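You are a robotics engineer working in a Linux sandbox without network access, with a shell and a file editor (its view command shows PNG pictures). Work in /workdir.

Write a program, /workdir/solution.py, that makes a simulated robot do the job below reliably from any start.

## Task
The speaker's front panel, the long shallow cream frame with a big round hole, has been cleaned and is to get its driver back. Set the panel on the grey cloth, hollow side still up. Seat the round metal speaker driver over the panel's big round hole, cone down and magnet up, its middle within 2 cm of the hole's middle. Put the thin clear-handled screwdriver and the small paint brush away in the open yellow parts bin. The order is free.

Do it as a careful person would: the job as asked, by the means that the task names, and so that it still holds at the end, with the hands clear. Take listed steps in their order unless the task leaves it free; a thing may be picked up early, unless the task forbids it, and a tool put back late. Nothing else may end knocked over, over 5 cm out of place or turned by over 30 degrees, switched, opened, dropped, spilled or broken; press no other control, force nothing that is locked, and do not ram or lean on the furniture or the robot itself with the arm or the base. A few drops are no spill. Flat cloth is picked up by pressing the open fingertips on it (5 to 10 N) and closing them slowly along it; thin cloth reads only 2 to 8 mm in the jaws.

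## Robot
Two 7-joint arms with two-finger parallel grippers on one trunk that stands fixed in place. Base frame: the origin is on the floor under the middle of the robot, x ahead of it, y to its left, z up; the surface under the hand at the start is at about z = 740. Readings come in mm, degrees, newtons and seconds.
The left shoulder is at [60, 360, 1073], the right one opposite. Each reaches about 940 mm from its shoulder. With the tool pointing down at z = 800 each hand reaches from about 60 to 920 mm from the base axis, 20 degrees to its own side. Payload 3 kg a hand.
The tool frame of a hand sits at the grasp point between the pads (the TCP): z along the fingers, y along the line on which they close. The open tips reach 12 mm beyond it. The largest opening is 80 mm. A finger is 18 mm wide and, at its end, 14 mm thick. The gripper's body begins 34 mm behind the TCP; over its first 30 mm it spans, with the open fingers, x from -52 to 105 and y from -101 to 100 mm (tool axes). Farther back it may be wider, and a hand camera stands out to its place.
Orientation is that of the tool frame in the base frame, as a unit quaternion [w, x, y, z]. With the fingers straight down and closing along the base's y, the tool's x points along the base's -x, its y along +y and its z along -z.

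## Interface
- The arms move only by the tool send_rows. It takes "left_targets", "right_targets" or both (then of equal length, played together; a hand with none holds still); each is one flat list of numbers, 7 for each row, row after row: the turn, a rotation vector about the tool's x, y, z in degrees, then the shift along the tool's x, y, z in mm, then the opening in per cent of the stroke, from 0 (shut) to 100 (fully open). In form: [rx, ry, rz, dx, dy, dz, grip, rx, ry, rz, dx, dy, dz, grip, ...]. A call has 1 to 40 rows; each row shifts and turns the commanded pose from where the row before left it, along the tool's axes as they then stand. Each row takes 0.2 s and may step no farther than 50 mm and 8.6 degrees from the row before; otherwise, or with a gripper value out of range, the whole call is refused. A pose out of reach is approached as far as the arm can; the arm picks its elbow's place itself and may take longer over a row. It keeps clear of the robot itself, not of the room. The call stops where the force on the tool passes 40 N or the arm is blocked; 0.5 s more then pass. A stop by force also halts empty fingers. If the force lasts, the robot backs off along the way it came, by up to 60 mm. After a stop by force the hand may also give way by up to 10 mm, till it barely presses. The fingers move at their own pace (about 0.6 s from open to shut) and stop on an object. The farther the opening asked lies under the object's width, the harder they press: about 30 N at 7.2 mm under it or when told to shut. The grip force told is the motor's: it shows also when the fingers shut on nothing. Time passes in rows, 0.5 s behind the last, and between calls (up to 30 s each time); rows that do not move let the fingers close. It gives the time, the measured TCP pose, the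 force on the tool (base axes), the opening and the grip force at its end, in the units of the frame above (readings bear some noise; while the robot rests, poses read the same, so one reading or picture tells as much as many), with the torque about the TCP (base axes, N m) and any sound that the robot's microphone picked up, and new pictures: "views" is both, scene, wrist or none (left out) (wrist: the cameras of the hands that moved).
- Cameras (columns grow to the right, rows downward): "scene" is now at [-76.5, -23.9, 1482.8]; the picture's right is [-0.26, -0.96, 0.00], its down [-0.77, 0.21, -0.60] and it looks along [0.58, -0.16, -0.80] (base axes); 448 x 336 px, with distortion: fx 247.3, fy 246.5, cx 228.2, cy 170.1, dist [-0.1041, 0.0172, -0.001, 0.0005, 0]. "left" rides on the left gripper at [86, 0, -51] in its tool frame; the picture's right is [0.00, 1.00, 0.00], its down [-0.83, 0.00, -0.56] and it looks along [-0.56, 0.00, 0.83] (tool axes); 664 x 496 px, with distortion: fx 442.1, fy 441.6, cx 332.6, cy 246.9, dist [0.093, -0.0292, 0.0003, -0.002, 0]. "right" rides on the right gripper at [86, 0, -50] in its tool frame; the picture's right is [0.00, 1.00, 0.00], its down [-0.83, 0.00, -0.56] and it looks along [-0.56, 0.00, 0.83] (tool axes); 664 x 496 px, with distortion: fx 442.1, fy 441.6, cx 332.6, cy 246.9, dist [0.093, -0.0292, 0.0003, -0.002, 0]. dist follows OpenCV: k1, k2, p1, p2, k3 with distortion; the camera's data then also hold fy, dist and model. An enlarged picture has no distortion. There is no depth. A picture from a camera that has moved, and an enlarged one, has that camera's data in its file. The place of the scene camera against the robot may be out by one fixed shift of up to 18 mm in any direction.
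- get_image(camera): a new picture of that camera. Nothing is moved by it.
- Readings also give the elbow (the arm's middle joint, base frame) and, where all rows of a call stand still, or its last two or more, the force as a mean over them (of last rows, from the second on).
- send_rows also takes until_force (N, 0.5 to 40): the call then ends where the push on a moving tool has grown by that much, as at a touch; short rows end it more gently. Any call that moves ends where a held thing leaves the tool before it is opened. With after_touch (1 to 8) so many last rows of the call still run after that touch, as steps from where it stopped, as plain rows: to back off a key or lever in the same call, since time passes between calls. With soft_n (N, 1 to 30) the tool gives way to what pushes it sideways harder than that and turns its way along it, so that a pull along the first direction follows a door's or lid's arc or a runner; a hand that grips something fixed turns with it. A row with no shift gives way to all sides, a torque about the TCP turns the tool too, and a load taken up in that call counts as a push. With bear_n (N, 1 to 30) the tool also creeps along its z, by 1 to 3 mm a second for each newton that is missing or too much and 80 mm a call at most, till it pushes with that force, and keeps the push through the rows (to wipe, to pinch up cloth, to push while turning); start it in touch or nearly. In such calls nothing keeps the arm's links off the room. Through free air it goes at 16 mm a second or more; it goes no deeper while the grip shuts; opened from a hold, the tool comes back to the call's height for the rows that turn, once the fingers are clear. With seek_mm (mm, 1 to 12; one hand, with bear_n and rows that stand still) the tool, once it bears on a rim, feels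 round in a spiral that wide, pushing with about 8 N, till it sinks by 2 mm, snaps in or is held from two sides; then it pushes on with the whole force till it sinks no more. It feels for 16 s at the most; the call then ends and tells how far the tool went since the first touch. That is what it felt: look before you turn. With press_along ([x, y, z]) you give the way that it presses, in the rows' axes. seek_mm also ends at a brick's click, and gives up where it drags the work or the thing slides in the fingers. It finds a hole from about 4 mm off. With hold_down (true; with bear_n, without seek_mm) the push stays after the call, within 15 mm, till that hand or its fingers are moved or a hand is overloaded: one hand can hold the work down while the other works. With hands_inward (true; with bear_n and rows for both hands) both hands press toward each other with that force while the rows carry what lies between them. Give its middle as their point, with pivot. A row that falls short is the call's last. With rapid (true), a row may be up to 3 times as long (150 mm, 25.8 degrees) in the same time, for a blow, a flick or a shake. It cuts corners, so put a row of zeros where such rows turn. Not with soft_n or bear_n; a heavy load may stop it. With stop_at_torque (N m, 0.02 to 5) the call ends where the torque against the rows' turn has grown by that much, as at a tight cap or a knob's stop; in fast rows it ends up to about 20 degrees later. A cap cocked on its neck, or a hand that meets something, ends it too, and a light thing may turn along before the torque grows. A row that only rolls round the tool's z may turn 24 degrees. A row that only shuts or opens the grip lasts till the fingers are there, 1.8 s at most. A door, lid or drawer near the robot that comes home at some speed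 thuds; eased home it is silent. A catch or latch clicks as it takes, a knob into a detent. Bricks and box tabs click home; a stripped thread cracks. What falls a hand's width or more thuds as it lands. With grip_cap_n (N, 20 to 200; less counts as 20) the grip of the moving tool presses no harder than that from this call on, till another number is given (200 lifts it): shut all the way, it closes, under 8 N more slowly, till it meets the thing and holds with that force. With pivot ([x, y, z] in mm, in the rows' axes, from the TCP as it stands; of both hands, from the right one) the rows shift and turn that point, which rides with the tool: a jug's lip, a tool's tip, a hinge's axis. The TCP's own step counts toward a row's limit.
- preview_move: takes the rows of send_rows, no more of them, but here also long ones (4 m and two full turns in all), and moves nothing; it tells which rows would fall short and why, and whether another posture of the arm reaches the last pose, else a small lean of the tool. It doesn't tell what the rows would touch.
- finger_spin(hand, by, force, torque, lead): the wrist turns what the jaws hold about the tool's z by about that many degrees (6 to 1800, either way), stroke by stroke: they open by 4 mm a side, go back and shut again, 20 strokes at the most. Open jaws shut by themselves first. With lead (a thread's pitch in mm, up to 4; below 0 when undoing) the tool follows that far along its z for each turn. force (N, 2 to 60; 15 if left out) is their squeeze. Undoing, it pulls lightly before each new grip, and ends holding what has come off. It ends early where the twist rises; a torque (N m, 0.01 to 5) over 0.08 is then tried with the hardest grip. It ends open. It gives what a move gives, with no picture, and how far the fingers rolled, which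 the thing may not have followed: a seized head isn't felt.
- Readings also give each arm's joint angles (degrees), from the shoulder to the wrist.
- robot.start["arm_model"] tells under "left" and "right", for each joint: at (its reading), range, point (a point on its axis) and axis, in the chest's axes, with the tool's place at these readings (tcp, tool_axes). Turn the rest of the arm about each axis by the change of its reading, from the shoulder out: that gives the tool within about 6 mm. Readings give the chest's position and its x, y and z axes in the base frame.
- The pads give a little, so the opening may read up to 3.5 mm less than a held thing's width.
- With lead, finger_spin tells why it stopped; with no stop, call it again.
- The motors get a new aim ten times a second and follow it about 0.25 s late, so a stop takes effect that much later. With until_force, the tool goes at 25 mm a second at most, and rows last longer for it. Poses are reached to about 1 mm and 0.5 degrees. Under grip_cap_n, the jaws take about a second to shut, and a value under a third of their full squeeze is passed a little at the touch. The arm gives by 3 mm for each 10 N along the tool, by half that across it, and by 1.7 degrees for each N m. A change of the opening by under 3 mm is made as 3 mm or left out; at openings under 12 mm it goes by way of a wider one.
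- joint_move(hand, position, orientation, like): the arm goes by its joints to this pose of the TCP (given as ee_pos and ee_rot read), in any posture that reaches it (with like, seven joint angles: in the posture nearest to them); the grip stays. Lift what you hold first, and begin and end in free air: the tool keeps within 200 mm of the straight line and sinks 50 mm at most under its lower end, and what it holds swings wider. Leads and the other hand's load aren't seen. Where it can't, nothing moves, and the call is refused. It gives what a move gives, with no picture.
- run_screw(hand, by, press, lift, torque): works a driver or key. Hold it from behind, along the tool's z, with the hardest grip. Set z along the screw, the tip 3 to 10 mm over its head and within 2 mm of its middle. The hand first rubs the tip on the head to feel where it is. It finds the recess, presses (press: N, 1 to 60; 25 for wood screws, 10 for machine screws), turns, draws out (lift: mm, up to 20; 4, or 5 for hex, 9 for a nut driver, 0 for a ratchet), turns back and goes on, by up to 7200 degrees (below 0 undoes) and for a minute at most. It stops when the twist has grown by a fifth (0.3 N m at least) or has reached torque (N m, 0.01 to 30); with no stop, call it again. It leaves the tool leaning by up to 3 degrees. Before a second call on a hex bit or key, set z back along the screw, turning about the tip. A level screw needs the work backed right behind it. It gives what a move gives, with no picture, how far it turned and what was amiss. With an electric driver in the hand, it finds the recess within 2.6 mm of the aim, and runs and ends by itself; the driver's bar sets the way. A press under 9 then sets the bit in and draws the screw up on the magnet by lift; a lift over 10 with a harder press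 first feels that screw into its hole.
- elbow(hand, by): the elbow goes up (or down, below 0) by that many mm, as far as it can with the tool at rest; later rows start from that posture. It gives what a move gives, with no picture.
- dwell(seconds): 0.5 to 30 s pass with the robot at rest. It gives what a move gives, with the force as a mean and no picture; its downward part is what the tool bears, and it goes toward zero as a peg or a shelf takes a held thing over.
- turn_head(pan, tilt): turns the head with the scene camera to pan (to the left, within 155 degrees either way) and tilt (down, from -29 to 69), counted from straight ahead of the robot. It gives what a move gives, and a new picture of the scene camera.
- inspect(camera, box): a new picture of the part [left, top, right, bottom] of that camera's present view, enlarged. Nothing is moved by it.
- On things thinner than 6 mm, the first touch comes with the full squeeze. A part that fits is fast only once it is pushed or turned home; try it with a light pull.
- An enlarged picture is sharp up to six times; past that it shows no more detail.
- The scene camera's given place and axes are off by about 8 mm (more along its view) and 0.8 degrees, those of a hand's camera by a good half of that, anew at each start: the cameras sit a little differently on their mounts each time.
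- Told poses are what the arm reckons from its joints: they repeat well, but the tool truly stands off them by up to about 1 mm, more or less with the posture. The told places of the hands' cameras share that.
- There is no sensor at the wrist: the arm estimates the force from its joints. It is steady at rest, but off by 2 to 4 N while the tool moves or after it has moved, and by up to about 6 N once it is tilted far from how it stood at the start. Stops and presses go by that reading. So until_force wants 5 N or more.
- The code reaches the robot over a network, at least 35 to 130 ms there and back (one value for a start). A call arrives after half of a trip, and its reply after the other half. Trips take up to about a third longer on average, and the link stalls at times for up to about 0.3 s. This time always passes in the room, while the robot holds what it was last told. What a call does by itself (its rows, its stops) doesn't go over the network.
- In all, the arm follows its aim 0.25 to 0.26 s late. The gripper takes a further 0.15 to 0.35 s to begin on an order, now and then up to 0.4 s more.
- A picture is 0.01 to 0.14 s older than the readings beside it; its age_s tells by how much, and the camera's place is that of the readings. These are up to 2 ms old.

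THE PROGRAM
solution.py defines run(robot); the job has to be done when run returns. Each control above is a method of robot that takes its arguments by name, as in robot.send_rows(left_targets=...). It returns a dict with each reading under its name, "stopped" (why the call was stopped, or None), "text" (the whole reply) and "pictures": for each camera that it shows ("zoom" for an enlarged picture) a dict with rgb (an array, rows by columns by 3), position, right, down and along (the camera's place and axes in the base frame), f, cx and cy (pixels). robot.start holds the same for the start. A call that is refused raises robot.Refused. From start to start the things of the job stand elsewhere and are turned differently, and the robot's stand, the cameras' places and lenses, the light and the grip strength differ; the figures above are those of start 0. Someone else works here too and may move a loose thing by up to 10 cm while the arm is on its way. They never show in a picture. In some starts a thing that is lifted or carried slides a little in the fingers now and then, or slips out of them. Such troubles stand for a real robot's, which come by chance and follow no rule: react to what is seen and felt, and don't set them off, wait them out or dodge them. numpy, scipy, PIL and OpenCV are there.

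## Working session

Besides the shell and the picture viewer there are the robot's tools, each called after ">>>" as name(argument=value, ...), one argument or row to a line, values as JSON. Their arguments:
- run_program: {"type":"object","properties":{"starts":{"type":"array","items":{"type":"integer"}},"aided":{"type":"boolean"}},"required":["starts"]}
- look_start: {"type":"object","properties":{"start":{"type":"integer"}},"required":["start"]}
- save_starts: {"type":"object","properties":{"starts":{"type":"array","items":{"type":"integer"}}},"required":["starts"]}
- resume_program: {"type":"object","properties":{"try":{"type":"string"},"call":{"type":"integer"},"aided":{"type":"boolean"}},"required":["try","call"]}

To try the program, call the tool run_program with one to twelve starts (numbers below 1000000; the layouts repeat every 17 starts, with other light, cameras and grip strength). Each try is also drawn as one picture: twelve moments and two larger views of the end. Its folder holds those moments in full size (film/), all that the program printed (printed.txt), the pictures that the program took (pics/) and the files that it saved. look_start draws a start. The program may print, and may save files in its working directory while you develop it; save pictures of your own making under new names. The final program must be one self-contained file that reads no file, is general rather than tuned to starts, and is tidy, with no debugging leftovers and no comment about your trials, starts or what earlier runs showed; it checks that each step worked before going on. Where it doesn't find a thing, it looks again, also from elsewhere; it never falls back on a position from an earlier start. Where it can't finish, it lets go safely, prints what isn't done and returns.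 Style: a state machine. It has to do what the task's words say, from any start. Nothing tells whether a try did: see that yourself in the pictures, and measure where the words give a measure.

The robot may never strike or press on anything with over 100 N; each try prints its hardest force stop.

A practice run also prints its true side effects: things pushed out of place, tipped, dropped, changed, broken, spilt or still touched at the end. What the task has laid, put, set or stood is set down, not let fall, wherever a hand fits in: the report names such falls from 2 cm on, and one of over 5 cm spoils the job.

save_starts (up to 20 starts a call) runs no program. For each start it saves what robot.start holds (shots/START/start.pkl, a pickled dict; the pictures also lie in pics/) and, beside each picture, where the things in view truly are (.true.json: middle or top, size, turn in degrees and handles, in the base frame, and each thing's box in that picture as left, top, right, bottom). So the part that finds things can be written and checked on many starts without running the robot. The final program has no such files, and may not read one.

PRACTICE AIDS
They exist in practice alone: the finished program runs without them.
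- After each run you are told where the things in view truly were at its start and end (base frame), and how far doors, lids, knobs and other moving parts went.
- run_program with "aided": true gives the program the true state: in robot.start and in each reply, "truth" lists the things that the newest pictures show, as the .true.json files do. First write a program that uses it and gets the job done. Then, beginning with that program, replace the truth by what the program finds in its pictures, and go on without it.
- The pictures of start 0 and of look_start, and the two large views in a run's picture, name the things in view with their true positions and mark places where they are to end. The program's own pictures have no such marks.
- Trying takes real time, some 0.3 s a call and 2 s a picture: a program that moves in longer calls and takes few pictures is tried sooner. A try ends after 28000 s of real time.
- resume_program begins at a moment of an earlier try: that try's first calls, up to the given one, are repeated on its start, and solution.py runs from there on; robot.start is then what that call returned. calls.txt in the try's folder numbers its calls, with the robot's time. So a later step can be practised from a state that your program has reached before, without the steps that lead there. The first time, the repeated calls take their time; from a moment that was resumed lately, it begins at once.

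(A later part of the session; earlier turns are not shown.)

```bash
cd /workdir && ls && wc -l src/*.py && cat build.sh && cat src/00_head.py src/10_geom.py src/20_cam.py
```

```text
__pycache__
build.sh
data
dev
pics
runs
shots
solution.py
src
start0
summ.py
   30 src/00_head.py
   68 src/10_geom.py
   78 src/20_cam.py
  170 src/22_shape.py
   52 src/25_cal.py
   66 src/28_relief.py
  161 src/30_arm.py
  287 src/40_things.py
  120 src/50_rig.py
  281 src/60_job.py
 1313 total
#!/bin/bash
cd /workdir; if [ "$1" = final ]; then cat src/*.py > solution.py; else cat src/*.py dev/log.py > solution.py; fi; python -m py_compile solution.py
"""Puts the screwdriver and the brush in the bin, the panel on the cloth and the driver in the panel.

Lengths are in mm and angles in degrees. A hand pose is (x, y, z, yaw, pitch, roll): with all
three angles at zero the fingers point down and the hand's camera is on the robot's side, and
a positive pitch raises the camera. A place on the bench is (x, y, heading). A frame is a
position with a matrix whose columns are the axes.
"""
import itertools
from collections import Counter
from contextlib import suppress
from enum import Enum, auto
from typing import NamedTuple

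import cv2
import numpy as np
from scipy import ndimage
from scipy.optimize import least_squares
from scipy.spatial.transform import Rotation

BENCH_GUESS = 740.0
SEARCHED = np.array([(250, -560), (950, 520)])

# Views that cover the bench and show how each camera sits: spot looked at, distance, yaw, pitch.
SWEEP = {
    "right": [((720, -100), 500, 30, 5), ((420, -380), 440, 0, 34), ((450, -120), 400, 0, 20),
              ((460, -200), 380, 90, 0), ((520, -260), 400, 175, 15), ((520, -330), 400, -50, -5)],
    "left": [((730, 300), 500, 0, 8), ((720, 60), 470, -45, 5), ((420, 130), 440, 0, 34), ((480, 60), 380, -90, 0),
             ((560, 220), 400, -175, 15), ((760, 440), 480, -150, 34), ((520, 200), 400, 60, -5)]}
PARKED = {"left": np.array([400.0, 600, 1130, 0, 0, 0]), "right": np.array([400.0, -600, 1130, 0, 0, 0])}


# ---------------------------------------------------------------- geometry

FINGERS_DOWN = np.diag([-1.0, 1.0, -1.0])


class Setback(Exception):
    """A step did not work out; the state machine decides how to go on."""


def wrap(angle, period=360.0):
    return (angle + period / 2) % period - period / 2


def unit(heading):
    return np.array([np.cos(np.radians(heading)), np.sin(np.radians(heading))])


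def turn_z(heading):
    c, s = unit(heading)
    return np.array([[c, -s, 0], [s, c, 0], [0, 0, 1]])


def axes_of(pose):
    """The tool's axes in a hand pose."""
    (cp, sp), (cr, sr) = unit(pose[4]), unit(pose[5])
    lean = np.array([[cp, sp * sr, sp * cr], [0, cr, -sr], [-sp, cp * sr, cp * cr]])
    return turn_z(pose[3]) @ lean @ FINGERS_DOWN


def pose_of(position, axes):
    return np.r_[position, Rotation.from_matrix(axes @ FINGERS_DOWN).as_euler("ZYX", degrees=True)]


def raised(pose, by):
    return pose + [0, 0, by, 0, 0, 0]


def at_height(pose, z):
    return raised(pose, z - pose[2])


def with_yaw_near(pose, yaw):
    return np.r_[pose[:3], yaw + wrap(pose[3] - yaw), pose[4:]]


def placed(points, place, z=0.0):
    """Points of a thing in the base frame, when the thing stands at a place at height z."""
    return np.asarray(points, float) @ turn_z(place[2]).T + [place[0], place[1], z]


def seen_from(points, place, z=0.0):
    """The inverse of placed."""
    return (np.asarray(points, float) - [place[0], place[1], z]) @ turn_z(place[2])


def between(start, end, step, turn):
    """Evenly spaced poses after start, up to and with end."""
    change = end - start
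    count = int(max(1, np.ceil(np.linalg.norm(change[:3]) / step), np.ceil(np.abs(change[3:]).sum() / turn)))
    return [start + change * k / count for k in range(1, count + 1)]


def slab(x, y, z, gap=12):
    """A grid of points over the ranges x and y, at height z."""
    spans = [np.linspace(low, high, int(np.ceil((high - low) / gap)) + 1) for low, high in (x, y)]
    return np.stack(np.meshgrid(*spans, [z]), -1).reshape(-1, 3)


# ---------------------------------------------------------------- pictures

def told_axes(picture):
    return Rotation.from_matrix(np.array([picture["right"], picture["down"], picture["along"]], float).T).as_matrix()


class View:
    """A picture of a hand's camera, with the hand's frame and opening at that moment."""

    def __init__(self, picture, frame, opening, mount):
        self.rgb = np.ascontiguousarray(picture["rgb"])
        self.frame = frame
        self.focal = np.array([picture["f"], picture.get("fy", picture["f"])], float)
        self.centre = np.array([picture["cx"], picture["cy"]], float) - 0.5
        self.dist = np.array(picture.get("dist", np.zeros(5)), float)
        self.usable = np.ones(self.rgb.shape[:2], np.uint8)
        self.mount_at(mount)
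        for side in (-1, 1):
            self.hide([(x, side * (opening / 2 + y), z) for x in (-11, 11)
                       for y, z in ((-3, 13), (17, 13), (-3, -34), (32, -34))])

    def mount_at(self, mount):
        self.position, self.axes = self.frame[0] + self.frame[1] @ mount[0], self.frame[1] @ mount[1]

    def project(self, points):
        """Pixels of points; those behind the camera or far out of its view fall outside the picture."""
        local = (np.asarray(points, np.float32) - np.float32(self.position)) @ np.float32(self.axes)
        depth = np.maximum(local[..., 2], 1.0)
        x, y = local[..., 0] / depth, local[..., 1] / depth
        r2 = np.minimum(x * x + y * y, 1.0)
        k1, k2, p1, p2, k3 = self.dist.tolist()
        gain = 1 + r2 * (k1 + r2 * (k2 + r2 * k3))
        return np.stack([x * (gain + 2 * p1 * y + 2 * p2 * x) + p2 * r2,
                         y * (gain + 2 * p2 * x + 2 * p1 * y) + p1 * r2], -1) * np.float32(self.focal) + np.float32(self.centre)

    def outline(self, points):
        """A mask of the part of the picture that these points span."""
        hull = cv2.convexHull(np.int32(np.clip(self.project(points), -1e4, 1e4)))
        return cv2.fillConvexPoly(np.zeros_like(self.usable), hull, 1)

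    def hide(self, points):
        """Leaves out what lies behind a body that rides with the hand, given by points in the tool's axes."""
        self.usable &= 1 - self.outline(self.frame[0] + np.array(points) @ self.frame[1].T)

    def rays(self, pixels):
        """Directions of pixels in the camera's own axes."""
        matrix = np.array([[self.focal[0], 0, self.centre[0]], [0, self.focal[1], self.centre[1]], [0, 0, 1]])
        flat = cv2.undistortPoints(np.asarray(pixels, float).reshape(-1, 1, 2), matrix, self.dist)[:, 0]
        rays = np.c_[flat, np.ones(len(flat))]
        return rays / np.linalg.norm(rays, axis=1)[:, None]

    def tones(self, blur):
        """Log brightness, redness and blueness of each pixel."""
        red, green, blue = cv2.split(np.log(cv2.GaussianBlur(np.float32(self.rgb), (0, 0), blur) + 8))
        return cv2.merge([green, red - green, blue - green])

    def lookup(self, mask, points):
        """A picture-sized mask's values at a grid of points; 0 where they aren't in view."""
        return cv2.remap(np.uint8(mask) * self.usable, self.project(points), None, cv2.INTER_NEAREST)


class Patch:
    """A level grid over a part of the bench."""

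    def __init__(self, low, high, cell):
        self.low, self.cell = np.array(low, float), cell
        self.xy = np.stack(np.meshgrid(*(np.arange(a, b, cell, dtype=np.float32) for a, b in zip(low, high)),
                                       indexing="ij"), -1)
        self.size = self.xy.shape[:2]

    def at(self, z):
        return np.dstack([self.xy, np.full(self.size, z, np.float32)])

    def read(self, layer, points, order=1):
        cells = (points[..., :2] - self.low) / self.cell
        return ndimage.map_coordinates(layer, np.moveaxis(cells, -1, 0), order=order, mode="nearest")
```

```bash
cd /workdir && cat src/60_job.py
```

```text
# ---------------------------------------------------------------- the job

class State(Enum):
    SURVEY = auto()
    CHOOSE = auto()
    LOCATE = auto()
    PLAN = auto()
    PICK = auto()
    LIFT = auto()
    CARRY = auto()
    PUT = auto()
    CHECK = auto()
    RECOVER = auto()
    FINISH = auto()


class Job:
    """The state machine. Each state is a method that gives the next state or raises a Setback."""

    HOVER = 130
    MOST_SURVEYS, MOST_PLANS, MOST_CARRIES, MOST_SETBACKS = 4, 12, 4, 50

    def __init__(self, robot):
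        self.robot, self.scene = robot, Scene()
        self.rig = Rig(robot, self.scene)
        self.thing = self.sought = self.grip = self.source = self.landing = None
        self.surveys = self.carries = 0
        self.plans, self.strikes, self.missing = Counter(), Counter(), set()

    @property
    def arm(self):
        return self.rig.active

    def run(self):
        state, setbacks = State.SURVEY, 0
        while state is not State.FINISH:
            try:
                state = getattr(self, state.name.lower())()
            except (Setback, self.robot.Refused) as trouble:
                print(f"{state.name.capitalize()}, {self.thing.name if self.thing else 'bench'}: {trouble}")
                setbacks += 1
                state = State.RECOVER if setbacks < self.MOST_SETBACKS else State.FINISH
        self.finish()

    def survey(self):
        """Looks over the whole bench with both hands' cameras."""
        self.surveys += 1
        views, heights = [], []
        for arm in self.rig.arms:
            own = self.rig.sweep(arm)
            arm.mount, spots = calibrate(own, arm.mount)
            for view in own:
                view.mount_at(arm.mount)
            views += own
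            heights += list(spots)
        self.scene.survey(views, np.percentile(heights, 8) if len(heights) > 200 else self.scene.bench)
        return State.CHOOSE

    def is_open(self, thing):
        """Whether a piece of work isn't done and can still be tried."""
        scene = self.scene
        if thing.is_done(scene) or self.missing & {thing, thing.target(scene)}:
            return False
        return not thing.located or (self.plans[thing] < self.MOST_PLANS and not scene.is_laden(thing))

    def choose(self):
        """Takes up the first piece of work that is open."""
        self.scene.avoid_all_but()
        for self.thing in filter(self.is_open, self.scene.work):
            for self.sought in (self.thing.target(self.scene), self.thing):
                if not self.sought.located:
                    return State.LOCATE
            return State.PLAN
        return State.FINISH

    def locate(self):
        if not self.view_of(self.sought):
            if self.surveys < self.MOST_SURVEYS:
                return State.SURVEY
            self.missing.add(self.sought)
        return State.CHOOSE

    def view_of(self, thing):
        """Looks at the places where a thing may be; gives the view that shows it, or None."""
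        views = []
        while thing.guesses:
            thing.place = thing.guesses.pop(0)
            thing.base = self.scene.support(thing, thing.place)
            views.append(self.rig.look(thing, views))
            if self.scene.recognise(thing, views[-1]):
                return views[-1]
        return None

    def plan(self):
        """Chooses the arm and the grip with which the thing can best be taken and put away."""
        thing = self.thing
        self.plans[thing] += 1
        self.rig.ease()
        self.scene.avoid_all_but(thing)
        options = []
        for arm, grip in itertools.product(self.rig.arms, thing.grips):
            crowding = self.scene.relief.crowding(grip.hand_pose(thing.place, thing.base),
                                                  np.vstack([PALM, fingertips(grip.opening)]))
            least = min(landing.cost for landing in thing.landings(self.scene, grip))
            options.append((grip.cost + crowding + least + self.strikes[arm, id(grip)], (arm, grip, least)))

        def there_and_on(arm, grip, least):
            way = self.approach(arm, grip)
            best = way and self.best_landing(arm, grip, thing.landings(self.scene, grip), way.stance)
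            return best and way._replace(cost=way.cost + best.cost - least)

        _, (arm, self.grip, _), _ = cheapest(options, there_and_on, f"grip on the {thing.name}")
        self.scene.avoid_all_but()
        self.rig.use(arm)
        return State.PICK

    def approach(self, arm, grip):
        grasp = grip.hand_pose(self.thing.place, self.thing.base)
        return self.rig.way(arm, [raised(grasp, self.HOVER), grasp])

    def load(self, grip):
        return [self.thing.held(grip, sunk=self.thing.slide)]

    def best_landing(self, arm, grip, landings, stance):
        """The best of these landings from a stance, its poses wound and its cost in full; None if there is none."""
        relief, load = self.scene.relief, self.load(grip)
        options = [(landing.cost + landing.touch * relief.crowding(landing.poses[-1], PALM), (landing,))
                   for landing in landings]
        try:
            cost, (landing,), way = cheapest(options, lambda it: self.rig.way(arm, it.poses, stance, load), "landing")
        except Setback:
            return None
        return landing._replace(poses=way.poses, cost=cost)

    def pick(self):
        """Looks at the thing from right above it, goes down and closes the fingers on it."""
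        thing, arm, grip = self.thing, self.arm, self.grip
        arm.opening = grip.opening
        self.rig.go(arm, self.approach(arm, grip))
        if self.has_moved(thing, 1.0):
            return State.CHOOSE
        self.source = thing.place, thing.base
        grasp = with_yaw_near(grip.hand_pose(*self.source), arm.pose[3])
        arm.move(raised(grasp, self.HOVER))
        if arm.feel(raised(grasp, 55)):
            raise Setback("something is in the way")
        if self.has_moved(thing, 0.75):
            return State.CHOOSE
        touched = arm.feel(raised(grasp, 8)) or arm.feel(raised(grasp, -5 * thing.feels_bench), step=2.5)
        if not arm.is_at(grasp, 6, 3):
            raise Setback("the fingers don't get down around it")
        if touched and thing.base > self.scene.bench:
            arm.move(raised(arm.pose, 1))
        arm.grip(0)
        if abs(arm.width - grip.width) > 3:
            width = arm.width
            arm.grip(grip.opening)
            raise Setback(f"the fingers closed to {width:.0f} mm instead of {grip.width:.0f}")
        return State.LIFT

    def has_moved(self, thing, enough):
        before = thing.place
        if not self.scene.recognise(thing, self.arm.view(), enough):
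            raise Setback("it isn't where it was")
        return is_apart(thing.place, before)

    def lift(self):
        """Lifts the thing; if it slides in the fingers, it is set down again to be taken anew."""
        arm, width = self.arm, self.arm.width
        self.carries = 0
        arm.move(raised(arm.pose, 75), step=12)
        if abs(arm.width - width) < 0.35 or self.plans[self.thing] > self.MOST_PLANS / 2:
            return State.CARRY
        print(f"Lift, {self.thing.name}: it has slid in the fingers")
        self.fly_to([])
        return State.PUT

    def carry(self):
        """Carries the thing to its target and looks at that once more; if that keeps failing, carries it back."""
        thing, grip = self.thing, self.grip
        self.carries += 1
        target = thing.target(self.scene)
        ready = target.located and not (target in self.scene.work and self.is_open(target))
        hopeful = ready and self.carries <= self.MOST_CARRIES
        self.fly_to([*thing.landings(self.scene, grip)] if hopeful else [])
        if self.landing.target:
            planned = target.place
            if not self.scene.recognise(target, self.view_past_load()):
                target.expect(planned)
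                return State.CARRY
            if is_apart(target.place, planned):
                return State.CARRY
            self.fly_to([*thing.landings(self.scene, grip)])
        return State.PUT

    def fly_to(self, landings):
        """Goes to the start of the best of these landings, or else back over where the thing came from."""
        arm, grip = self.arm, self.grip
        self.scene.avoid_all_but(self.thing)
        self.landing = self.best_landing(arm, grip, [*landings, set_down(grip, *self.source, cost=20)], arm.stance)
        self.rig.go(arm, self.landing and self.rig.way(arm, self.landing.poses, load=self.load(grip)))

    def view_past_load(self):
        view = self.arm.view()
        view.hide(1.05 * np.vstack([self.thing.held(self.grip, tops) for tops in (False, True)]))
        return view

    def put(self):
        """Lowers the thing until it rests or is deep in the bin, lets go and draws back."""
        arm, landing = self.arm, self.landing
        *way_in, release = (with_yaw_near(pose, arm.pose[3]) for pose in landing.poses[1:])
        touched = (any(arm.feel(pose) for pose in [*way_in, raised(release, 10 * landing.touch)])
                   or (landing.touch and arm.feel(raised(release, -8), step=2.5)))
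        if not arm.is_at(release, self.thing.slide, 10):
            raise Setback("it doesn't get down to its place")
        if not (touched if landing.touch else landing.target.fills(self.view_past_load())):
            raise Setback("its place isn't under it")
        self.let_go(landing.place)
        return State.CHECK

    def let_go(self, place):
        self.arm.grip(self.grip.opening)
        self.thing.expect(place)
        self.arm.feel(raised(self.arm.pose, 90))

    def check(self):
        """Looks whether the thing is at its target."""
        self.scene.avoid_all_but()
        target = self.thing.target(self.scene)
        target.expect(target.place)
        view = self.view_of(target)
        if view:
            self.thing.check(self.scene, view)
        return State.CHOOSE

    def recover(self):
        """After a setback: goes on with a thing that is still held, else draws back to start the step anew."""
        arm, thing = self.arm, self.thing
        self.strikes[arm, id(self.grip)] += 0.5
        if arm.has_lost_load:
            self.let_go(self.grip.place_under(arm.pose))
            return State.CHECK
        if arm.opening == 0:
            if self.carries <= self.MOST_CARRIES + 1:
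                return State.CARRY
            self.lower_and_let_go()
            return State.CHOOSE
        self.rig.untangle(arm)
        if thing is None:
            return State.SURVEY
        for doubtful in (thing, thing.target(self.scene)):
            if doubtful.located:
                doubtful.expect(doubtful.place)
        return State.CHOOSE

    def lower_and_let_go(self):
        arm = self.arm
        arm.feel(at_height(arm.pose, self.scene.bench))
        self.let_go(self.grip.place_under(arm.pose))

    def finish(self):
        """Leaves both hands empty and clear of the bench, and tells what isn't done."""
        self.scene.avoid_all_but()
        steps = [self.lower_and_let_go] if self.arm.opening == 0 else []
        for step in steps + [lambda arm=arm: self.rig.park(arm) for arm in self.rig.arms]:
            try:
                step()
            except (Setback, self.robot.Refused) as trouble:
                print(f"Finish: {trouble}")
        undone = [f"the {thing.name} in or on the {thing.target(self.scene).name}"
                  for thing in self.scene.work if not thing.is_done(self.scene)]
        print("Not done: " + "; ".join(undone) if undone else "All done.")


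def is_apart(place, other):
    return np.linalg.norm(place[:2] - other[:2]) > 10 or abs(wrap(place[2] - other[2])) > 6


def run(robot):
    Job(robot).run()
```

```bash
cd /workdir && cat src/22_shape.py src/25_cal.py src/28_relief.py
```

```text
# ---------------------------------------------------------------- finding shapes

# An edge's kind: the field that shows it, and the sign of the change toward the edge's left.
KINDS = {"any": ("any", 1), "light": (0, 1), "dark": (0, -1), "red": (1, 1), "green": (1, -1),
         "blue": (2, 1), "yellow": (2, -1)}
TONE_WEIGHTS = np.float32([1, 3, 2])


def line(kind, z, *corners):
    return kind, z, np.array([complex(*corner) for corner in corners])


def arc(kind, z, radius, x=0.0, y=0.0, first=0, last=360):
    return kind, z, complex(x, y) + radius * np.exp(1j * np.radians(np.linspace(first, last, 37)))


def box(kind, z, half_x, half_y):
    return line(kind, z, (half_x, half_y), (-half_x, half_y), (-half_x, -half_y), (half_x, -half_y), (half_x, half_y))


def flanks(kind, z, *profile):
    """Both sides of a long part, from its half widths along x."""
    return [line(kind, z, *[(x, -half) for x, half in profile]), line(kind, z, *profile[::-1])]


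def edge_fields(views, patch, z):
    """Edge strength and direction on a level plane, as complex fields averaged over the views."""
    sums, count = np.zeros((4, *patch.size), np.complex64), np.zeros(patch.size, np.float32)
    for view in views:
        pixels = view.project(patch.at(z))
        seen = cv2.erode(cv2.remap(view.usable, pixels, None, cv2.INTER_NEAREST), np.ones((5, 5)))
        if not seen.any():
            continue
        left, top, wide, tall = cv2.boundingRect(seen)
        part = np.s_[top:top + tall, left:left + wide]
        scale = view.focal[0] * patch.cell * -view.axes[2, 2] / (view.position[2] - z)
        flat = cv2.remap(view.tones(max(0.5 * scale, 0.5)), pixels[part], None, cv2.INTER_LINEAR,
                         borderMode=cv2.BORDER_REPLICATE)
        flat = cv2.GaussianBlur(flat, (0, 0), 0.6) * TONE_WEIGHTS
        slopes = np.moveaxis(cv2.Sobel(flat, -1, 0, 1) + 1j * cv2.Sobel(flat, -1, 1, 0), -1, 0) / 8
        energy = np.array([cv2.GaussianBlur(np.abs(slope) ** 2, (0, 0), 1.2) for slope in slopes])
        sums[:3][:, *part] += slopes / np.sqrt(energy + 0.03 ** 2) * seen[part]
        sums[3][part] += (slopes ** 2).sum(0) / (energy.sum(0) + 0.04 ** 2) * seen[part]
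        count += seen
    return dict(zip((0, 1, 2, "any"), sums / np.maximum(count, 1)), seen=np.minimum(count, 1))


class Shape:
    """Level edges of a thing, by which it is found in pictures.

    A match scores 1 when the edges show with the mean strength `sure` and `share` of them are in view.
    """

    def __init__(self, edges, cell, spacing, sure, share=0.7, period=360):
        self.cell, self.sure, self.share, self.period = cell, sure, share, period
        self.layers = {}
        for kind, z, corners in edges:
            lengths = np.r_[0, np.cumsum(np.abs(np.diff(corners)))]
            ends = np.interp(np.linspace(0, lengths[-1], max(1, round(lengths[-1] / spacing)) + 1), lengths, corners)
            field, sign = KINDS[kind]
            normals = 1j * np.diff(ends) / np.abs(np.diff(ends))
            self.layers.setdefault((z, field), []).extend(zip((ends[1:] + ends[:-1]) / 2, sign * normals))
        self.layers = {key: np.array(samples).T for key, samples in self.layers.items()}
        self.count = sum(samples.shape[1] for samples in self.layers.values())
        self.radius = max(np.abs(spots).max() for spots, _ in self.layers.values())

    def turned(self, headings):
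        """For each layer, the spots and what their field should read, at these headings."""
        turn = np.exp(1j * np.radians(headings))[..., None]
        return [(key, spots * turn, (normals * turn) ** (2 if key[1] == "any" else 1))
                for key, (spots, normals) in self.layers.items()]

    def fields(self, views, patch, base):
        return {z: edge_fields(views, patch, base + z) for z in {z for z, _ in self.layers}}

    def candidates(self, views, low, high, base):
        """The best few places between two corners, from a coarse search over all headings."""
        rim = int(self.radius / self.cell) + 2
        patch = Patch(np.subtract(low, rim * self.cell), np.add(high, rim * self.cell), self.cell)
        fields = self.fields(views, patch, base)
        rows, columns = np.subtract(patch.size, 2 * rim)
        best, best_heading = np.full((rows, columns), -np.inf, np.float32), np.zeros((rows, columns))
        for heading in np.arange(0, self.period, np.degrees(2 * self.cell / self.radius)):
            score = np.zeros((rows, columns), np.complex64)
            for (z, field), spots, reads in self.turned(heading):
                for spot, read in zip(spots / self.cell, np.complex64(reads.conj())):
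                    row, column = rim + round(spot.real), rim + round(spot.imag)
                    score += read * fields[z][field][row:row + rows, column:column + columns]
            best_heading[score.real > best] = heading
            best = np.maximum(best, score.real)
        peaks = np.argwhere(best == ndimage.maximum_filter(best, 7))
        peaks = peaks[np.argsort(-best[*peaks.T])[:3]]
        return [np.r_[patch.xy[*peak + rim], best_heading[*peak]] for peak in peaks]

    def refine(self, views, place, base):
        """The score and place of the best match close to a given place; edges out of view count little."""
        reach = self.radius + 6 * self.cell
        patch = Patch(place[:2] - reach, place[:2] + reach, self.cell / 2)
        fields = self.fields(views, patch, base)
        steps = np.array(list(itertools.product(range(-3, 4), repeat=3))) * [1, 1, np.degrees(1.3 / self.radius)]
        for size in (self.cell / 2, self.cell / 6):
            tries, scores, seen = place + steps * size, 0, 0
            for (z, field), spots, reads in self.turned(tries[:, 2]):
                points = np.stack([spots.real, spots.imag], -1) + tries[:, None, :2]
                scores = scores + (patch.read(fields[z][field], points) * reads.conj()).real.sum(1)
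                seen = seen + patch.read(fields[z]["seen"], points).sum(1)
            best = np.argmax(scores)
            place = tries[best]
        return scores[best] / max(seen[best], self.share * self.count) / self.sure, place

    def matches(self, views, low, high, base):
        """Scores and places of the matches between two corners."""
        return [self.refine(views, place + [0, 0, flip], base)
                for place in self.candidates(views, low, high, base) for flip in range(0, self.period, 180)]


def brush_shape():
    body = (-53, 12), (-15, 12), (-2, 5.7), (6, 5.8), (25, 8.5), (54, 9.7), (70, 9), (81, 6)
    return Shape([*flanks("any", 6, *body), *flanks("yellow", 6, (-84, 15), (-55, 12.2)),
                  *flanks("dark", 6, (-24, 12), *body[1:4]), *flanks("dark", 6, *body[5:], (85, 0)),
                  line("yellow", 6, (-85, 14), (-85, -14)), line("blue", 6, (-53, 11), (-53, -11)),
                  line("dark", 6, (-26, 11), (-26, -11)), line("dark", 6, (54, 9), (54, -9))], 2.0, 7, sure=0.72)


def screwdriver_shape():
    body = (-56, 1.8), (-8, 3), (4, 6), (10, 5.3), (60, 5.3)
    return Shape([*flanks("blue", 5, *body), *flanks("any", 5, *body), *flanks("dark", 2, (-68, 1.8), (-57, 1.8)),
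                  *flanks("red", 5, (31, 2.8), (43, 2.8)), line("red", 5, (31, 3), (31, -3)),
                  line("red", 5, (43, -3), (43, 3)), line("dark", 2, (-68, 2), (-68, -2)),
                  line("dark", 2, (-57, -2), (-57, 2))], 1.6, 7, sure=0.78)


def screwdriver_on_cloth_shape():
    """On grey the clear handle has no colour of its own; its lamp and the copper tip stand out instead."""
    marks = [line(kind, z, (last, half), (first, half), (first, -half), (last, -half), (last, half))
             for kind in ("red", "yellow") for z, first, last, half in ((5, 31, 43, 2.5), (2, -68, -57, 1.8))]
    return Shape([*marks, *flanks("dark", 5, (10, 3.5), (66, 4.5)), *flanks("any", 3, (-56, 1.5), (-5, 1.5))],
                 1.6, 5, sure=0.7)


def panel_shape():
    return Shape([box("any", 18, 116.3, 61.3), box("dark", 18, 113.3, 58.3),
                  arc("light", 12, 43, 8), arc("dark", 12, 39.7, 8),
                  arc("light", 12, 22.6, -66, 18), arc("dark", 12, 19.4, -66, 18),
                  arc("dark", 66, 10, -95.5, -13.7)], 2.4, 14, sure=0.65, share=0.3)


def driver_shape():
    side = np.array([44 - 37j, 46.3, 44 + 37j, 42 + 42j])
    flange = "any", 4, np.r_[np.outer(1j ** np.arange(4), side).ravel(), side[0]]
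    screw_holes = [arc("dark", 4, 2.2, x, y) for x in (-36.8, 36.8) for y in (-36.8, 36.8)]
    return Shape([flange, ("green", *flange[1:]), *screw_holes, arc("any", 14, 38), arc("any", 22, 30.5),
                  arc("any", 47, 19.7), arc("blue", 47, 19.7), arc("any", 47, 7.5)], 2.0, 9, sure=0.55, period=90)


def bin_shape():
    def across(kinds, z, x):
        return [line(kind, z, (x, -np.sign(x) * 62), (x, np.sign(x) * 62)) for kind in kinds]

    sides = [*flanks("any", 125, (-115, 74.7), (115, 74.7)), *flanks("yellow", 125, (-115, 74.7), (115, 74.7)),
             *flanks("dark", 125, (-112, 71.5), (112, 71.5))]
    back = [*across(("any", "light", "yellow"), 125, -117.3), *across(("any", "dark", "yellow"), 115, -107.3)]
    front = [*across(("any", "yellow"), 63, 118), *across(("any", "dark", "yellow"), 70, 112.3)]
    return Shape([*sides, *back, *front, box("any", 3, 113, 70.5)], 3.0, 25, sure=0.62)


def cloth_shape():
    return Shape([box("green", 3, 120, 140), box("blue", 3, 120, 140)], 8.0, 20, sure=0.58, period=180)


def matched_rays(shots):
    """Pairs of lines of sight to the same spots, as (shot, other shot, rays, other rays)."""
    sift = cv2.SIFT_create(3000, contrastThreshold=0.01)
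    found = []
    for view in shots:
        points, looks = sift.detectAndCompute(cv2.cvtColor(view.rgb, cv2.COLOR_RGB2GRAY), view.usable)
        found.append((np.array([point.pt for point in points]), looks))
    pairs = []
    for a, b in itertools.combinations(range(len(shots)), 2):
        if min(len(found[a][0]), len(found[b][0])) < 2:
            continue
        twins = [(best.queryIdx, best.trainIdx)
                 for best, second in cv2.BFMatcher().knnMatch(found[a][1], found[b][1], 2)
                 if best.distance < 0.8 * second.distance]
        if twins:
            here, there = np.array(twins).T
            pairs.append((a, b, shots[a].rays(found[a][0][here]), shots[b].rays(found[b][0][there])))
    return pairs


def calibrate(shots, mount):
    """Finds how a camera sits on its hand from overlapping views: gives the mount and the heights of seen spots."""
    pairs = matched_rays(shots)

    def changed(change):
        return mount[0] + change[:3], mount[1] @ Rotation.from_rotvec(change[3:], degrees=True).as_matrix()

    def crossings(change):
        offset, turn = changed(change)
        gaps, heights = [np.zeros(0)], [np.zeros(0)]
        for a, b, rays_a, rays_b in pairs:
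            (at_a, axes_a), (at_b, axes_b) = shots[a].frame, shots[b].frame
            eye_a, eye_b = at_a + axes_a @ offset, at_b + axes_b @ offset
            u, v = rays_a @ (axes_a @ turn).T, rays_b @ (axes_b @ turn).T
            normal = np.cross(u, v)
            size = np.maximum(np.linalg.norm(normal, axis=1), 1e-9)
            far_a, far_b = ((np.cross(eye_b - eye_a, ray) * normal).sum(1) / size ** 2 for ray in (v, u))
            gaps.append(normal @ (eye_b - eye_a) / size / np.hypot(far_a, far_b) * shots[a].focal[0])
            heights.append(eye_a[2] + u[:, 2] * far_a)
        return np.concatenate(gaps), np.concatenate(heights)

    change = np.zeros(6)
    for gate in (25, 6, 2):
        gaps, heights = crossings(change)
        keep = (np.abs(gaps) < gate) & (np.abs(heights - BENCH_GUESS) < 100)
        change = least_squares(lambda c: np.r_[crossings(c)[0][keep], c / [5, 5, 5, 0.5, 0.5, 0.5]], change,
                               loss="soft_l1", f_scale=gate / 5).x
    gaps, heights = crossings(change)
    keep = (np.abs(gaps) < 1) & (np.abs(heights - BENCH_GUESS) < 100)
    return changed(change), heights[keep]


# ---------------------------------------------------------------- obstacles

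# What of the hand, behind its fingers, can meet something from above; in the tool's axes.
PALM = np.vstack([slab((-18, 18), (-101, 101), -34), slab((-31, 31), (-101, 101), -100, 31),
                  slab((-52, -32), (-17, 17), -46), slab((78, 108), (-14, 14), -50),
                  *[np.c_[radius * unit(np.arange(0, 360, 20)).T, np.full(18, z)]
                    for radius, z in ((44, -110), (44, -150), (60, -190), (60, -230))]])


def fingertips(opening):
    return np.vstack([slab((-9, 9), (y, y + 14), 12) for y in (opening / 2, -opening / 2 - 14)])


class Relief:
    """How high things stand over the bench: bulky dark or yellow ones as the views show them, and known ones."""

    LEVELS = np.arange(25, 280, 10)
    YELLOW_TOP = 130
    LITTER = 20
    HEADROOM = 20

    def __init__(self, bench):
        self.patch, self.bench = Patch(*(SEARCHED + [[-200], [200]]), 6.0), bench
        self.clutter = np.full(self.patch.size, self.YELLOW_TOP)
        self.update([])

    def carve(self, views):
        """Keeps as clutter all room through which no view shows the bare bench."""
        solid = np.ones((len(self.LEVELS), *self.patch.size), bool)
        for view in views:
            green, _, blueness = cv2.split(view.tones(1.5))
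            dark = green < np.percentile(green, 90) - 1.1
            low, high = (~ndimage.binary_fill_holes(cv2.morphologyEx(np.uint8(bulky), cv2.MORPH_CLOSE, np.ones((11, 11))))
                         for bulky in (dark | (blueness < -0.43), dark))
            for level, layer in zip(self.LEVELS, solid):
                layer &= view.lookup(low if level < self.YELLOW_TOP else high, self.patch.at(self.bench + level)) == 0
        self.clutter = np.r_[0, self.LEVELS + 5][np.cumprod(solid, 0).sum(0)]

    def clear(self, area):
        """Drops the clutter in an area, and whatever is left too slim to be real."""
        self.clutter = ndimage.grey_opening(self.clutter * ~area, 4)

    def update(self, things):
        heights = np.max([self.clutter, *(thing.heights(self.patch.at(0), self.bench) for thing in things)], 0)
        self.tight, self.wide = (self.bench + 1.06 * ndimage.maximum_filter(heights, size) for size in (3, 7))

    def overlaps(self, layer, pose, points):
        """How far each of these points of the tool lies under a layer's top."""
        points = pose[:3] + points @ axes_of(pose).T
        return self.patch.read(layer, points, order=0) - points[:, 2], points[:, 2]

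    def crowding(self, pose, points):
        """A cost for each of these points of the tool that is in an obstacle, and a smaller one close to it."""
        return sum(weight * (self.overlaps(layer, pose, points)[0] > 3).sum()
                   for layer, weight in ((self.tight, 1.0), (self.wide, 0.05)))

    def safe_height(self, pose, points):
        """The height from which on these points of the tool pass over everything."""
        overlaps, heights = self.overlaps(self.wide, pose, points)
        return pose[2] + max(overlaps.max(), self.bench + self.LITTER - heights.min()) + self.HEADROOM

    def hides(self, spot, eye):
        sight = np.linspace(spot, eye, 40)[5:]
        return (self.patch.read(self.tight, sight, order=0) > sight[:, 2]).any()
```

```bash
cd /workdir && cat src/30_arm.py src/50_rig.py
```

```text
# ---------------------------------------------------------------- arms

class Arm:
    """One arm: a model of its joints, and moves along straight lines between hand poses."""

    def __init__(self, rig, name):
        self.rig, self.name = rig, name
        start = rig.robot.start
        model = start["arm_model"][name]
        chest, origin = np.array(start["chest axes"]).T, np.array(start["chest position"])
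        self.side = np.sign(PARKED[name][1])
        self.rest = np.array(model["at"])
        self.limits = np.array(model["range"])
        self.pivots = np.array(model["point"]) @ chest.T + origin
        axes = np.array(model["axis"]) @ chest.T
        self.hinges = axes / np.linalg.norm(axes, axis=1)[:, None]
        self.cross = np.cross(np.eye(3)[None], self.hinges[:, None])
        self.cross2 = self.cross @ self.cross
        self.tcp = chest @ np.array(model["tcp"]) + origin
        self.tool = chest @ np.array(model["tool_axes"]).T
        self.opening = 80.0
        self.yaw = 0.0
        told = start["pictures"][name]
        position, axes = self.frame
        self.mount = axes.T @ (told["position"] - position), axes.T @ told_axes(told)

    def reading(self, what):
        return np.array(self.rig.last[f"{self.name}_{what}"], float)

    @property
    def width(self):
        return float(self.reading("width"))

    @property
    def has_lost_load(self):
        return self.opening == 0 and self.width < 3

    @property
    def frame(self):
        return self.reading("ee_pos"), Rotation.from_quat(np.roll(self.reading("ee_rot"), -1)).as_matrix()

    @property
    def pose(self):
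        """The hand's pose, its yaw counted on through whole turns."""
        return with_yaw_near(pose_of(*self.frame), self.yaw)

    @property
    def stance(self):
        return self.pose, self.reading("joint angles")

    def chain(self, joints):
        """The tool's position and axes, and each joint's point and axis, at these joint angles."""
        angles = np.radians(joints - self.rest)[:, None, None]
        turns = np.eye(3) + np.sin(angles) * self.cross + (1 - np.cos(angles)) * self.cross2
        turn, shift, points, hinges = np.eye(3), np.zeros(3), np.empty((7, 3)), np.empty((7, 3))
        for i in range(7):
            points[i], hinges[i] = turn @ self.pivots[i] + shift, turn @ self.hinges[i]
            turn = turn @ turns[i]
            shift = points[i] - turn @ self.pivots[i]
        return turn @ self.tcp + shift, turn @ self.tool, points, hinges

    def follow(self, joints, pose):
        """The joint angles after the least change that reaches a nearby pose short of their stops, or None."""
        goal = axes_of(pose)
        low, high = np.minimum(joints, self.limits[:, 0] + 5), np.maximum(joints, self.limits[:, 1] - 5)
        free = np.ones(7, bool)
        for _ in range(8):
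            position, axes, points, hinges = self.chain(joints)
            twist = goal @ axes.T
            twist = twist - twist.T
            error = np.r_[(pose[:3] - position) / 1000, twist[2, 1] / 2, twist[0, 2] / 2, twist[1, 0] / 2]
            if np.abs(error).max() < 1e-3:
                return joints
            jacobian = np.vstack([np.cross(hinges, position - points).T / 1000, hinges.T]) * free
            wanted = joints + np.degrees(jacobian.T @ np.linalg.solve(jacobian @ jacobian.T + 1e-5 * np.eye(6), error))
            joints = np.clip(wanted, low, high)
            free &= joints == wanted
        return None

    def slack(self, joints):
        """Degrees left before a joint's stop, the stretched elbow or the elbow that lies out flat."""
        return min(*joints - self.limits[:, 0], *self.limits[:, 1] - joints, joints[3] - 32, 80 - abs(joints[2]))

    def trace(self, stance, poses):
        """Predicts a path from a stance: gives its least slack and its last stance, or None if it fails."""
        start, joints = stance
        slack, allowed = np.inf, min(3.0, self.slack(joints) - 2)
        for pose in poses:
            for point in between(start, pose, 70, 20):
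                joints = self.follow(joints, point)
                if joints is None or self.slack(joints) < allowed:
                    return None
                slack = min(slack, self.slack(joints))
            start = pose
        return slack, (start, joints)

    def send(self, rows, **options):
        self.rig.last = self.rig.robot.send_rows(
            **{f"{self.name}_targets": [float(value) for row in rows for value in row]}, **options)
        return self.rig.last["stopped"]

    def run(self, goal, step, turn, **options):
        points = [self.pose, *between(self.pose, goal, step, turn)]
        for first in range(0, len(points) - 1, 40):
            leg = points[first:first + 41]
            self.yaw = (leg[0][3] + leg[-1][3]) / 2
            stopped = self.send([[*Rotation.from_matrix(axes_of(a).T @ axes_of(b)).as_rotvec(degrees=True),
                                  *axes_of(a).T @ (b[:3] - a[:3]), self.opening / 0.8]
                                 for a, b in itertools.pairwise(leg)], **options)
            if stopped:
                return stopped
        return None

    def attempt(self, goal, step, turn, **options):
        """Goes straight to a pose, and on if a load only shifts in the jaws; gives why it stopped short, or None."""
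        for tolerance in (0.8, 2, 2, 4):
            if self.is_at(goal, tolerance, tolerance / 2) and abs(goal[3] - self.pose[3]) < 180:
                return None
            stopped = self.run(goal, step, turn, **options)
            if self.has_lost_load:
                raise Setback("it has slipped out of the fingers")
            if stopped and "held thing" not in stopped:
                return stopped
        return None if self.is_at(goal, 4, 2) else "the arm fell short"

    def move(self, goal, step=40.0, turn=7.5, **options):
        stopped = self.attempt(goal, step, turn, **options)
        if stopped:
            raise Setback(stopped)

    def feel(self, goal, step=5.0):
        """Goes slowly to a pose or up to a touch; gives whether it stopped short."""
        return bool(self.attempt(goal, step, 2.0, until_force=7))

    def swing(self, pose):
        """Goes to a pose by its joints, into a posture like the one at the start."""
        orientation = np.roll(Rotation.from_matrix(axes_of(pose)).as_quat(), 1)
        self.rig.last = self.rig.robot.joint_move(hand=self.name, position=pose[:3].tolist(),
                                                  orientation=orientation.tolist(), like=self.rest.tolist())
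        self.yaw = pose[3]

    def is_at(self, pose, mm, degrees):
        position, axes = self.frame
        return (np.linalg.norm(position - pose[:3]) < mm
                and np.degrees(Rotation.from_matrix(axes.T @ axes_of(pose)).magnitude()) < degrees)

    def grip(self, opening):
        self.opening = opening
        self.send([[0, 0, 0, 0, 0, 0, opening / 0.8]])

    def view(self):
        picture = self.rig.robot.get_image(camera=self.name)["pictures"][self.name]
        return View(picture, self.frame, self.width, self.mount)

    def camera_pose(self, target, distance, yaw, pitch):
        """The hand pose that has a target in the middle of the picture."""
        axes = axes_of([0, 0, 0, yaw, pitch, 0])
        position = np.array(target) - axes @ (self.mount[0] + distance * self.mount[1][:, 2])
        return np.r_[position, yaw, pitch, 0]


# ---------------------------------------------------------------- getting about

class Way(NamedTuple):
    """A path: two poses that lead up and across the obstacles, the poses asked for, and the stance at the last."""
    cost: float
    over: list
    poses: list
    stance: tuple


class Rig:
    """Both arms in the scene: one works while the other is parked."""

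    def __init__(self, robot, scene):
        self.robot, self.scene, self.last = robot, scene, robot.start
        self.arms = [Arm(self, name) for name in SWEEP]
        self.active = self.arms[0]

    def way(self, arm, poses, stance=None, load=()):
        """The best way through poses, the yaw wound as suits the wrist; None if the arm can't do it."""
        stance = stance or arm.stance
        start, body = stance[0], np.vstack([PALM, fingertips(10), fingertips(80), *load])
        short, ways = wrap(poses[0][3] - start[3]), []
        for spin in (short, short - np.copysign(360, short)):
            wound = [with_yaw_near(pose, start[3] + spin) for pose in poses]
            height = max(self.scene.relief.safe_height(pose, body) for pose in [start, *between(start, wound[0], 25, 7)])
            over = [at_height(pose, max(pose[2], height)) for pose in (start, wound[0])]
            traced = arm.trace(stance, over + wound)
            if traced:
                slack, end = traced
                strain = (0.15 * max(0, 12 - slack) + max(0, abs(end[1][2]) - 40) / 50
                          + max(0, -arm.side * wound[-1][1] - 150) / 200)
                ways.append(Way(strain + abs(spin) / 360 + (over[1][2] - wound[0][2]) / 300, over, wound, end))
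                if slack > 12:
                    break
        return min(ways, key=lambda way: way.cost, default=None)

    def go(self, arm, way):
        """Takes an arm along a way to the first pose asked for."""
        if way is None:
            raise Setback(f"the {arm.name} arm has no way there")
        loaded = arm.opening == 0
        arm.move(way.over[0], step=12 if loaded else 25)
        arm.move(way.over[1], step=25 if loaded else 40, turn=5 if loaded else 7.5)
        if arm.feel(way.poses[0]):
            raise Setback("something is in the way")

    def park(self, arm):
        if not arm.is_at(PARKED[arm.name], 20, 5):
            try:
                self.go(arm, self.way(arm, [PARKED[arm.name]]))
            except Setback:
                self.untangle(arm)

    def untangle(self, arm):
        """Takes an empty hand up out of the work, and parks it in an easy posture."""
        parked = PARKED[arm.name]
        arm.attempt(at_height(arm.pose, max(arm.pose[2], parked[2])), 20, 5)
        for pose in (np.r_[(arm.pose[:2] + parked[:2]) / 2, parked[2:]], parked):
            with suppress(self.robot.Refused):
                arm.swing(pose)

    def ease(self):
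        """Untangles the working arm if its upper arm or forearm has rolled far over."""
        if np.abs(self.active.reading("joint angles")[[2, 4]]).max() > 50:
            self.untangle(self.active)

    def use(self, arm):
        for other in self.arms:
            if other is not arm:
                self.park(other)
        self.active = arm

    def sweep(self, arm):
        """Views of the arm's side of the bench."""
        self.ease()
        self.use(arm)
        arm.opening, views = 80.0, []
        for spot, distance, yaw, pitch in SWEEP[arm.name]:
            way = self.way(arm, [arm.camera_pose([*spot, self.scene.bench], distance, yaw, pitch)])
            if way:
                self.go(arm, way)
                views.append(arm.view())
        return views

    def look(self, thing, before):
        """A close view of where a thing is thought to be, from elsewhere than the views before."""
        self.ease()
        relief = self.scene.relief
        spot = np.r_[thing.place[:2], thing.base + thing.height / 2]
        options = []
        for arm, yaw, pitch in itertools.product(self.arms, range(-150, 181, 30), (30, 18, 5, -10)):
            pose = arm.camera_pose(spot, 240 + thing.shape.radius + thing.height / 2, yaw, pitch)
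            eye = pose[:3] + axes_of(pose) @ arm.mount[0]
            if relief.safe_height(pose, np.vstack([PALM, fingertips(80)])) < pose[2]:
                cost = (30 - pitch) / 15 + 1.5 * (arm is not self.active) + abs(wrap(yaw - arm.pose[3])) / 360
                cost += 4 * relief.hides(spot + [0, 0, thing.height / 2], eye)
                cost += 4 * sum(np.linalg.norm(eye - view.position) < 100 for view in before)
                options.append((cost, (arm, pose)))
        _, (arm, _), way = cheapest(options, lambda arm, pose: self.way(arm, [pose]), f"view of the {thing.name}")
        self.use(arm)
        arm.opening = 80.0
        self.go(arm, way)
        return arm.view()


def cheapest(options, work_out, what):
    """From (cost, option) pairs, the one of least cost together with that of what it works out to."""
    best = None
    for cost, option in sorted(options, key=lambda pair: pair[0]):
        if best and cost > best[0] - 0.1:
            break
        result = work_out(*option)
        if result and (best is None or cost + result.cost < best[0]):
            best = cost + result.cost, option, result
    if best is None:
        raise Setback(f"there is no {what} within reach")
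    return best
```

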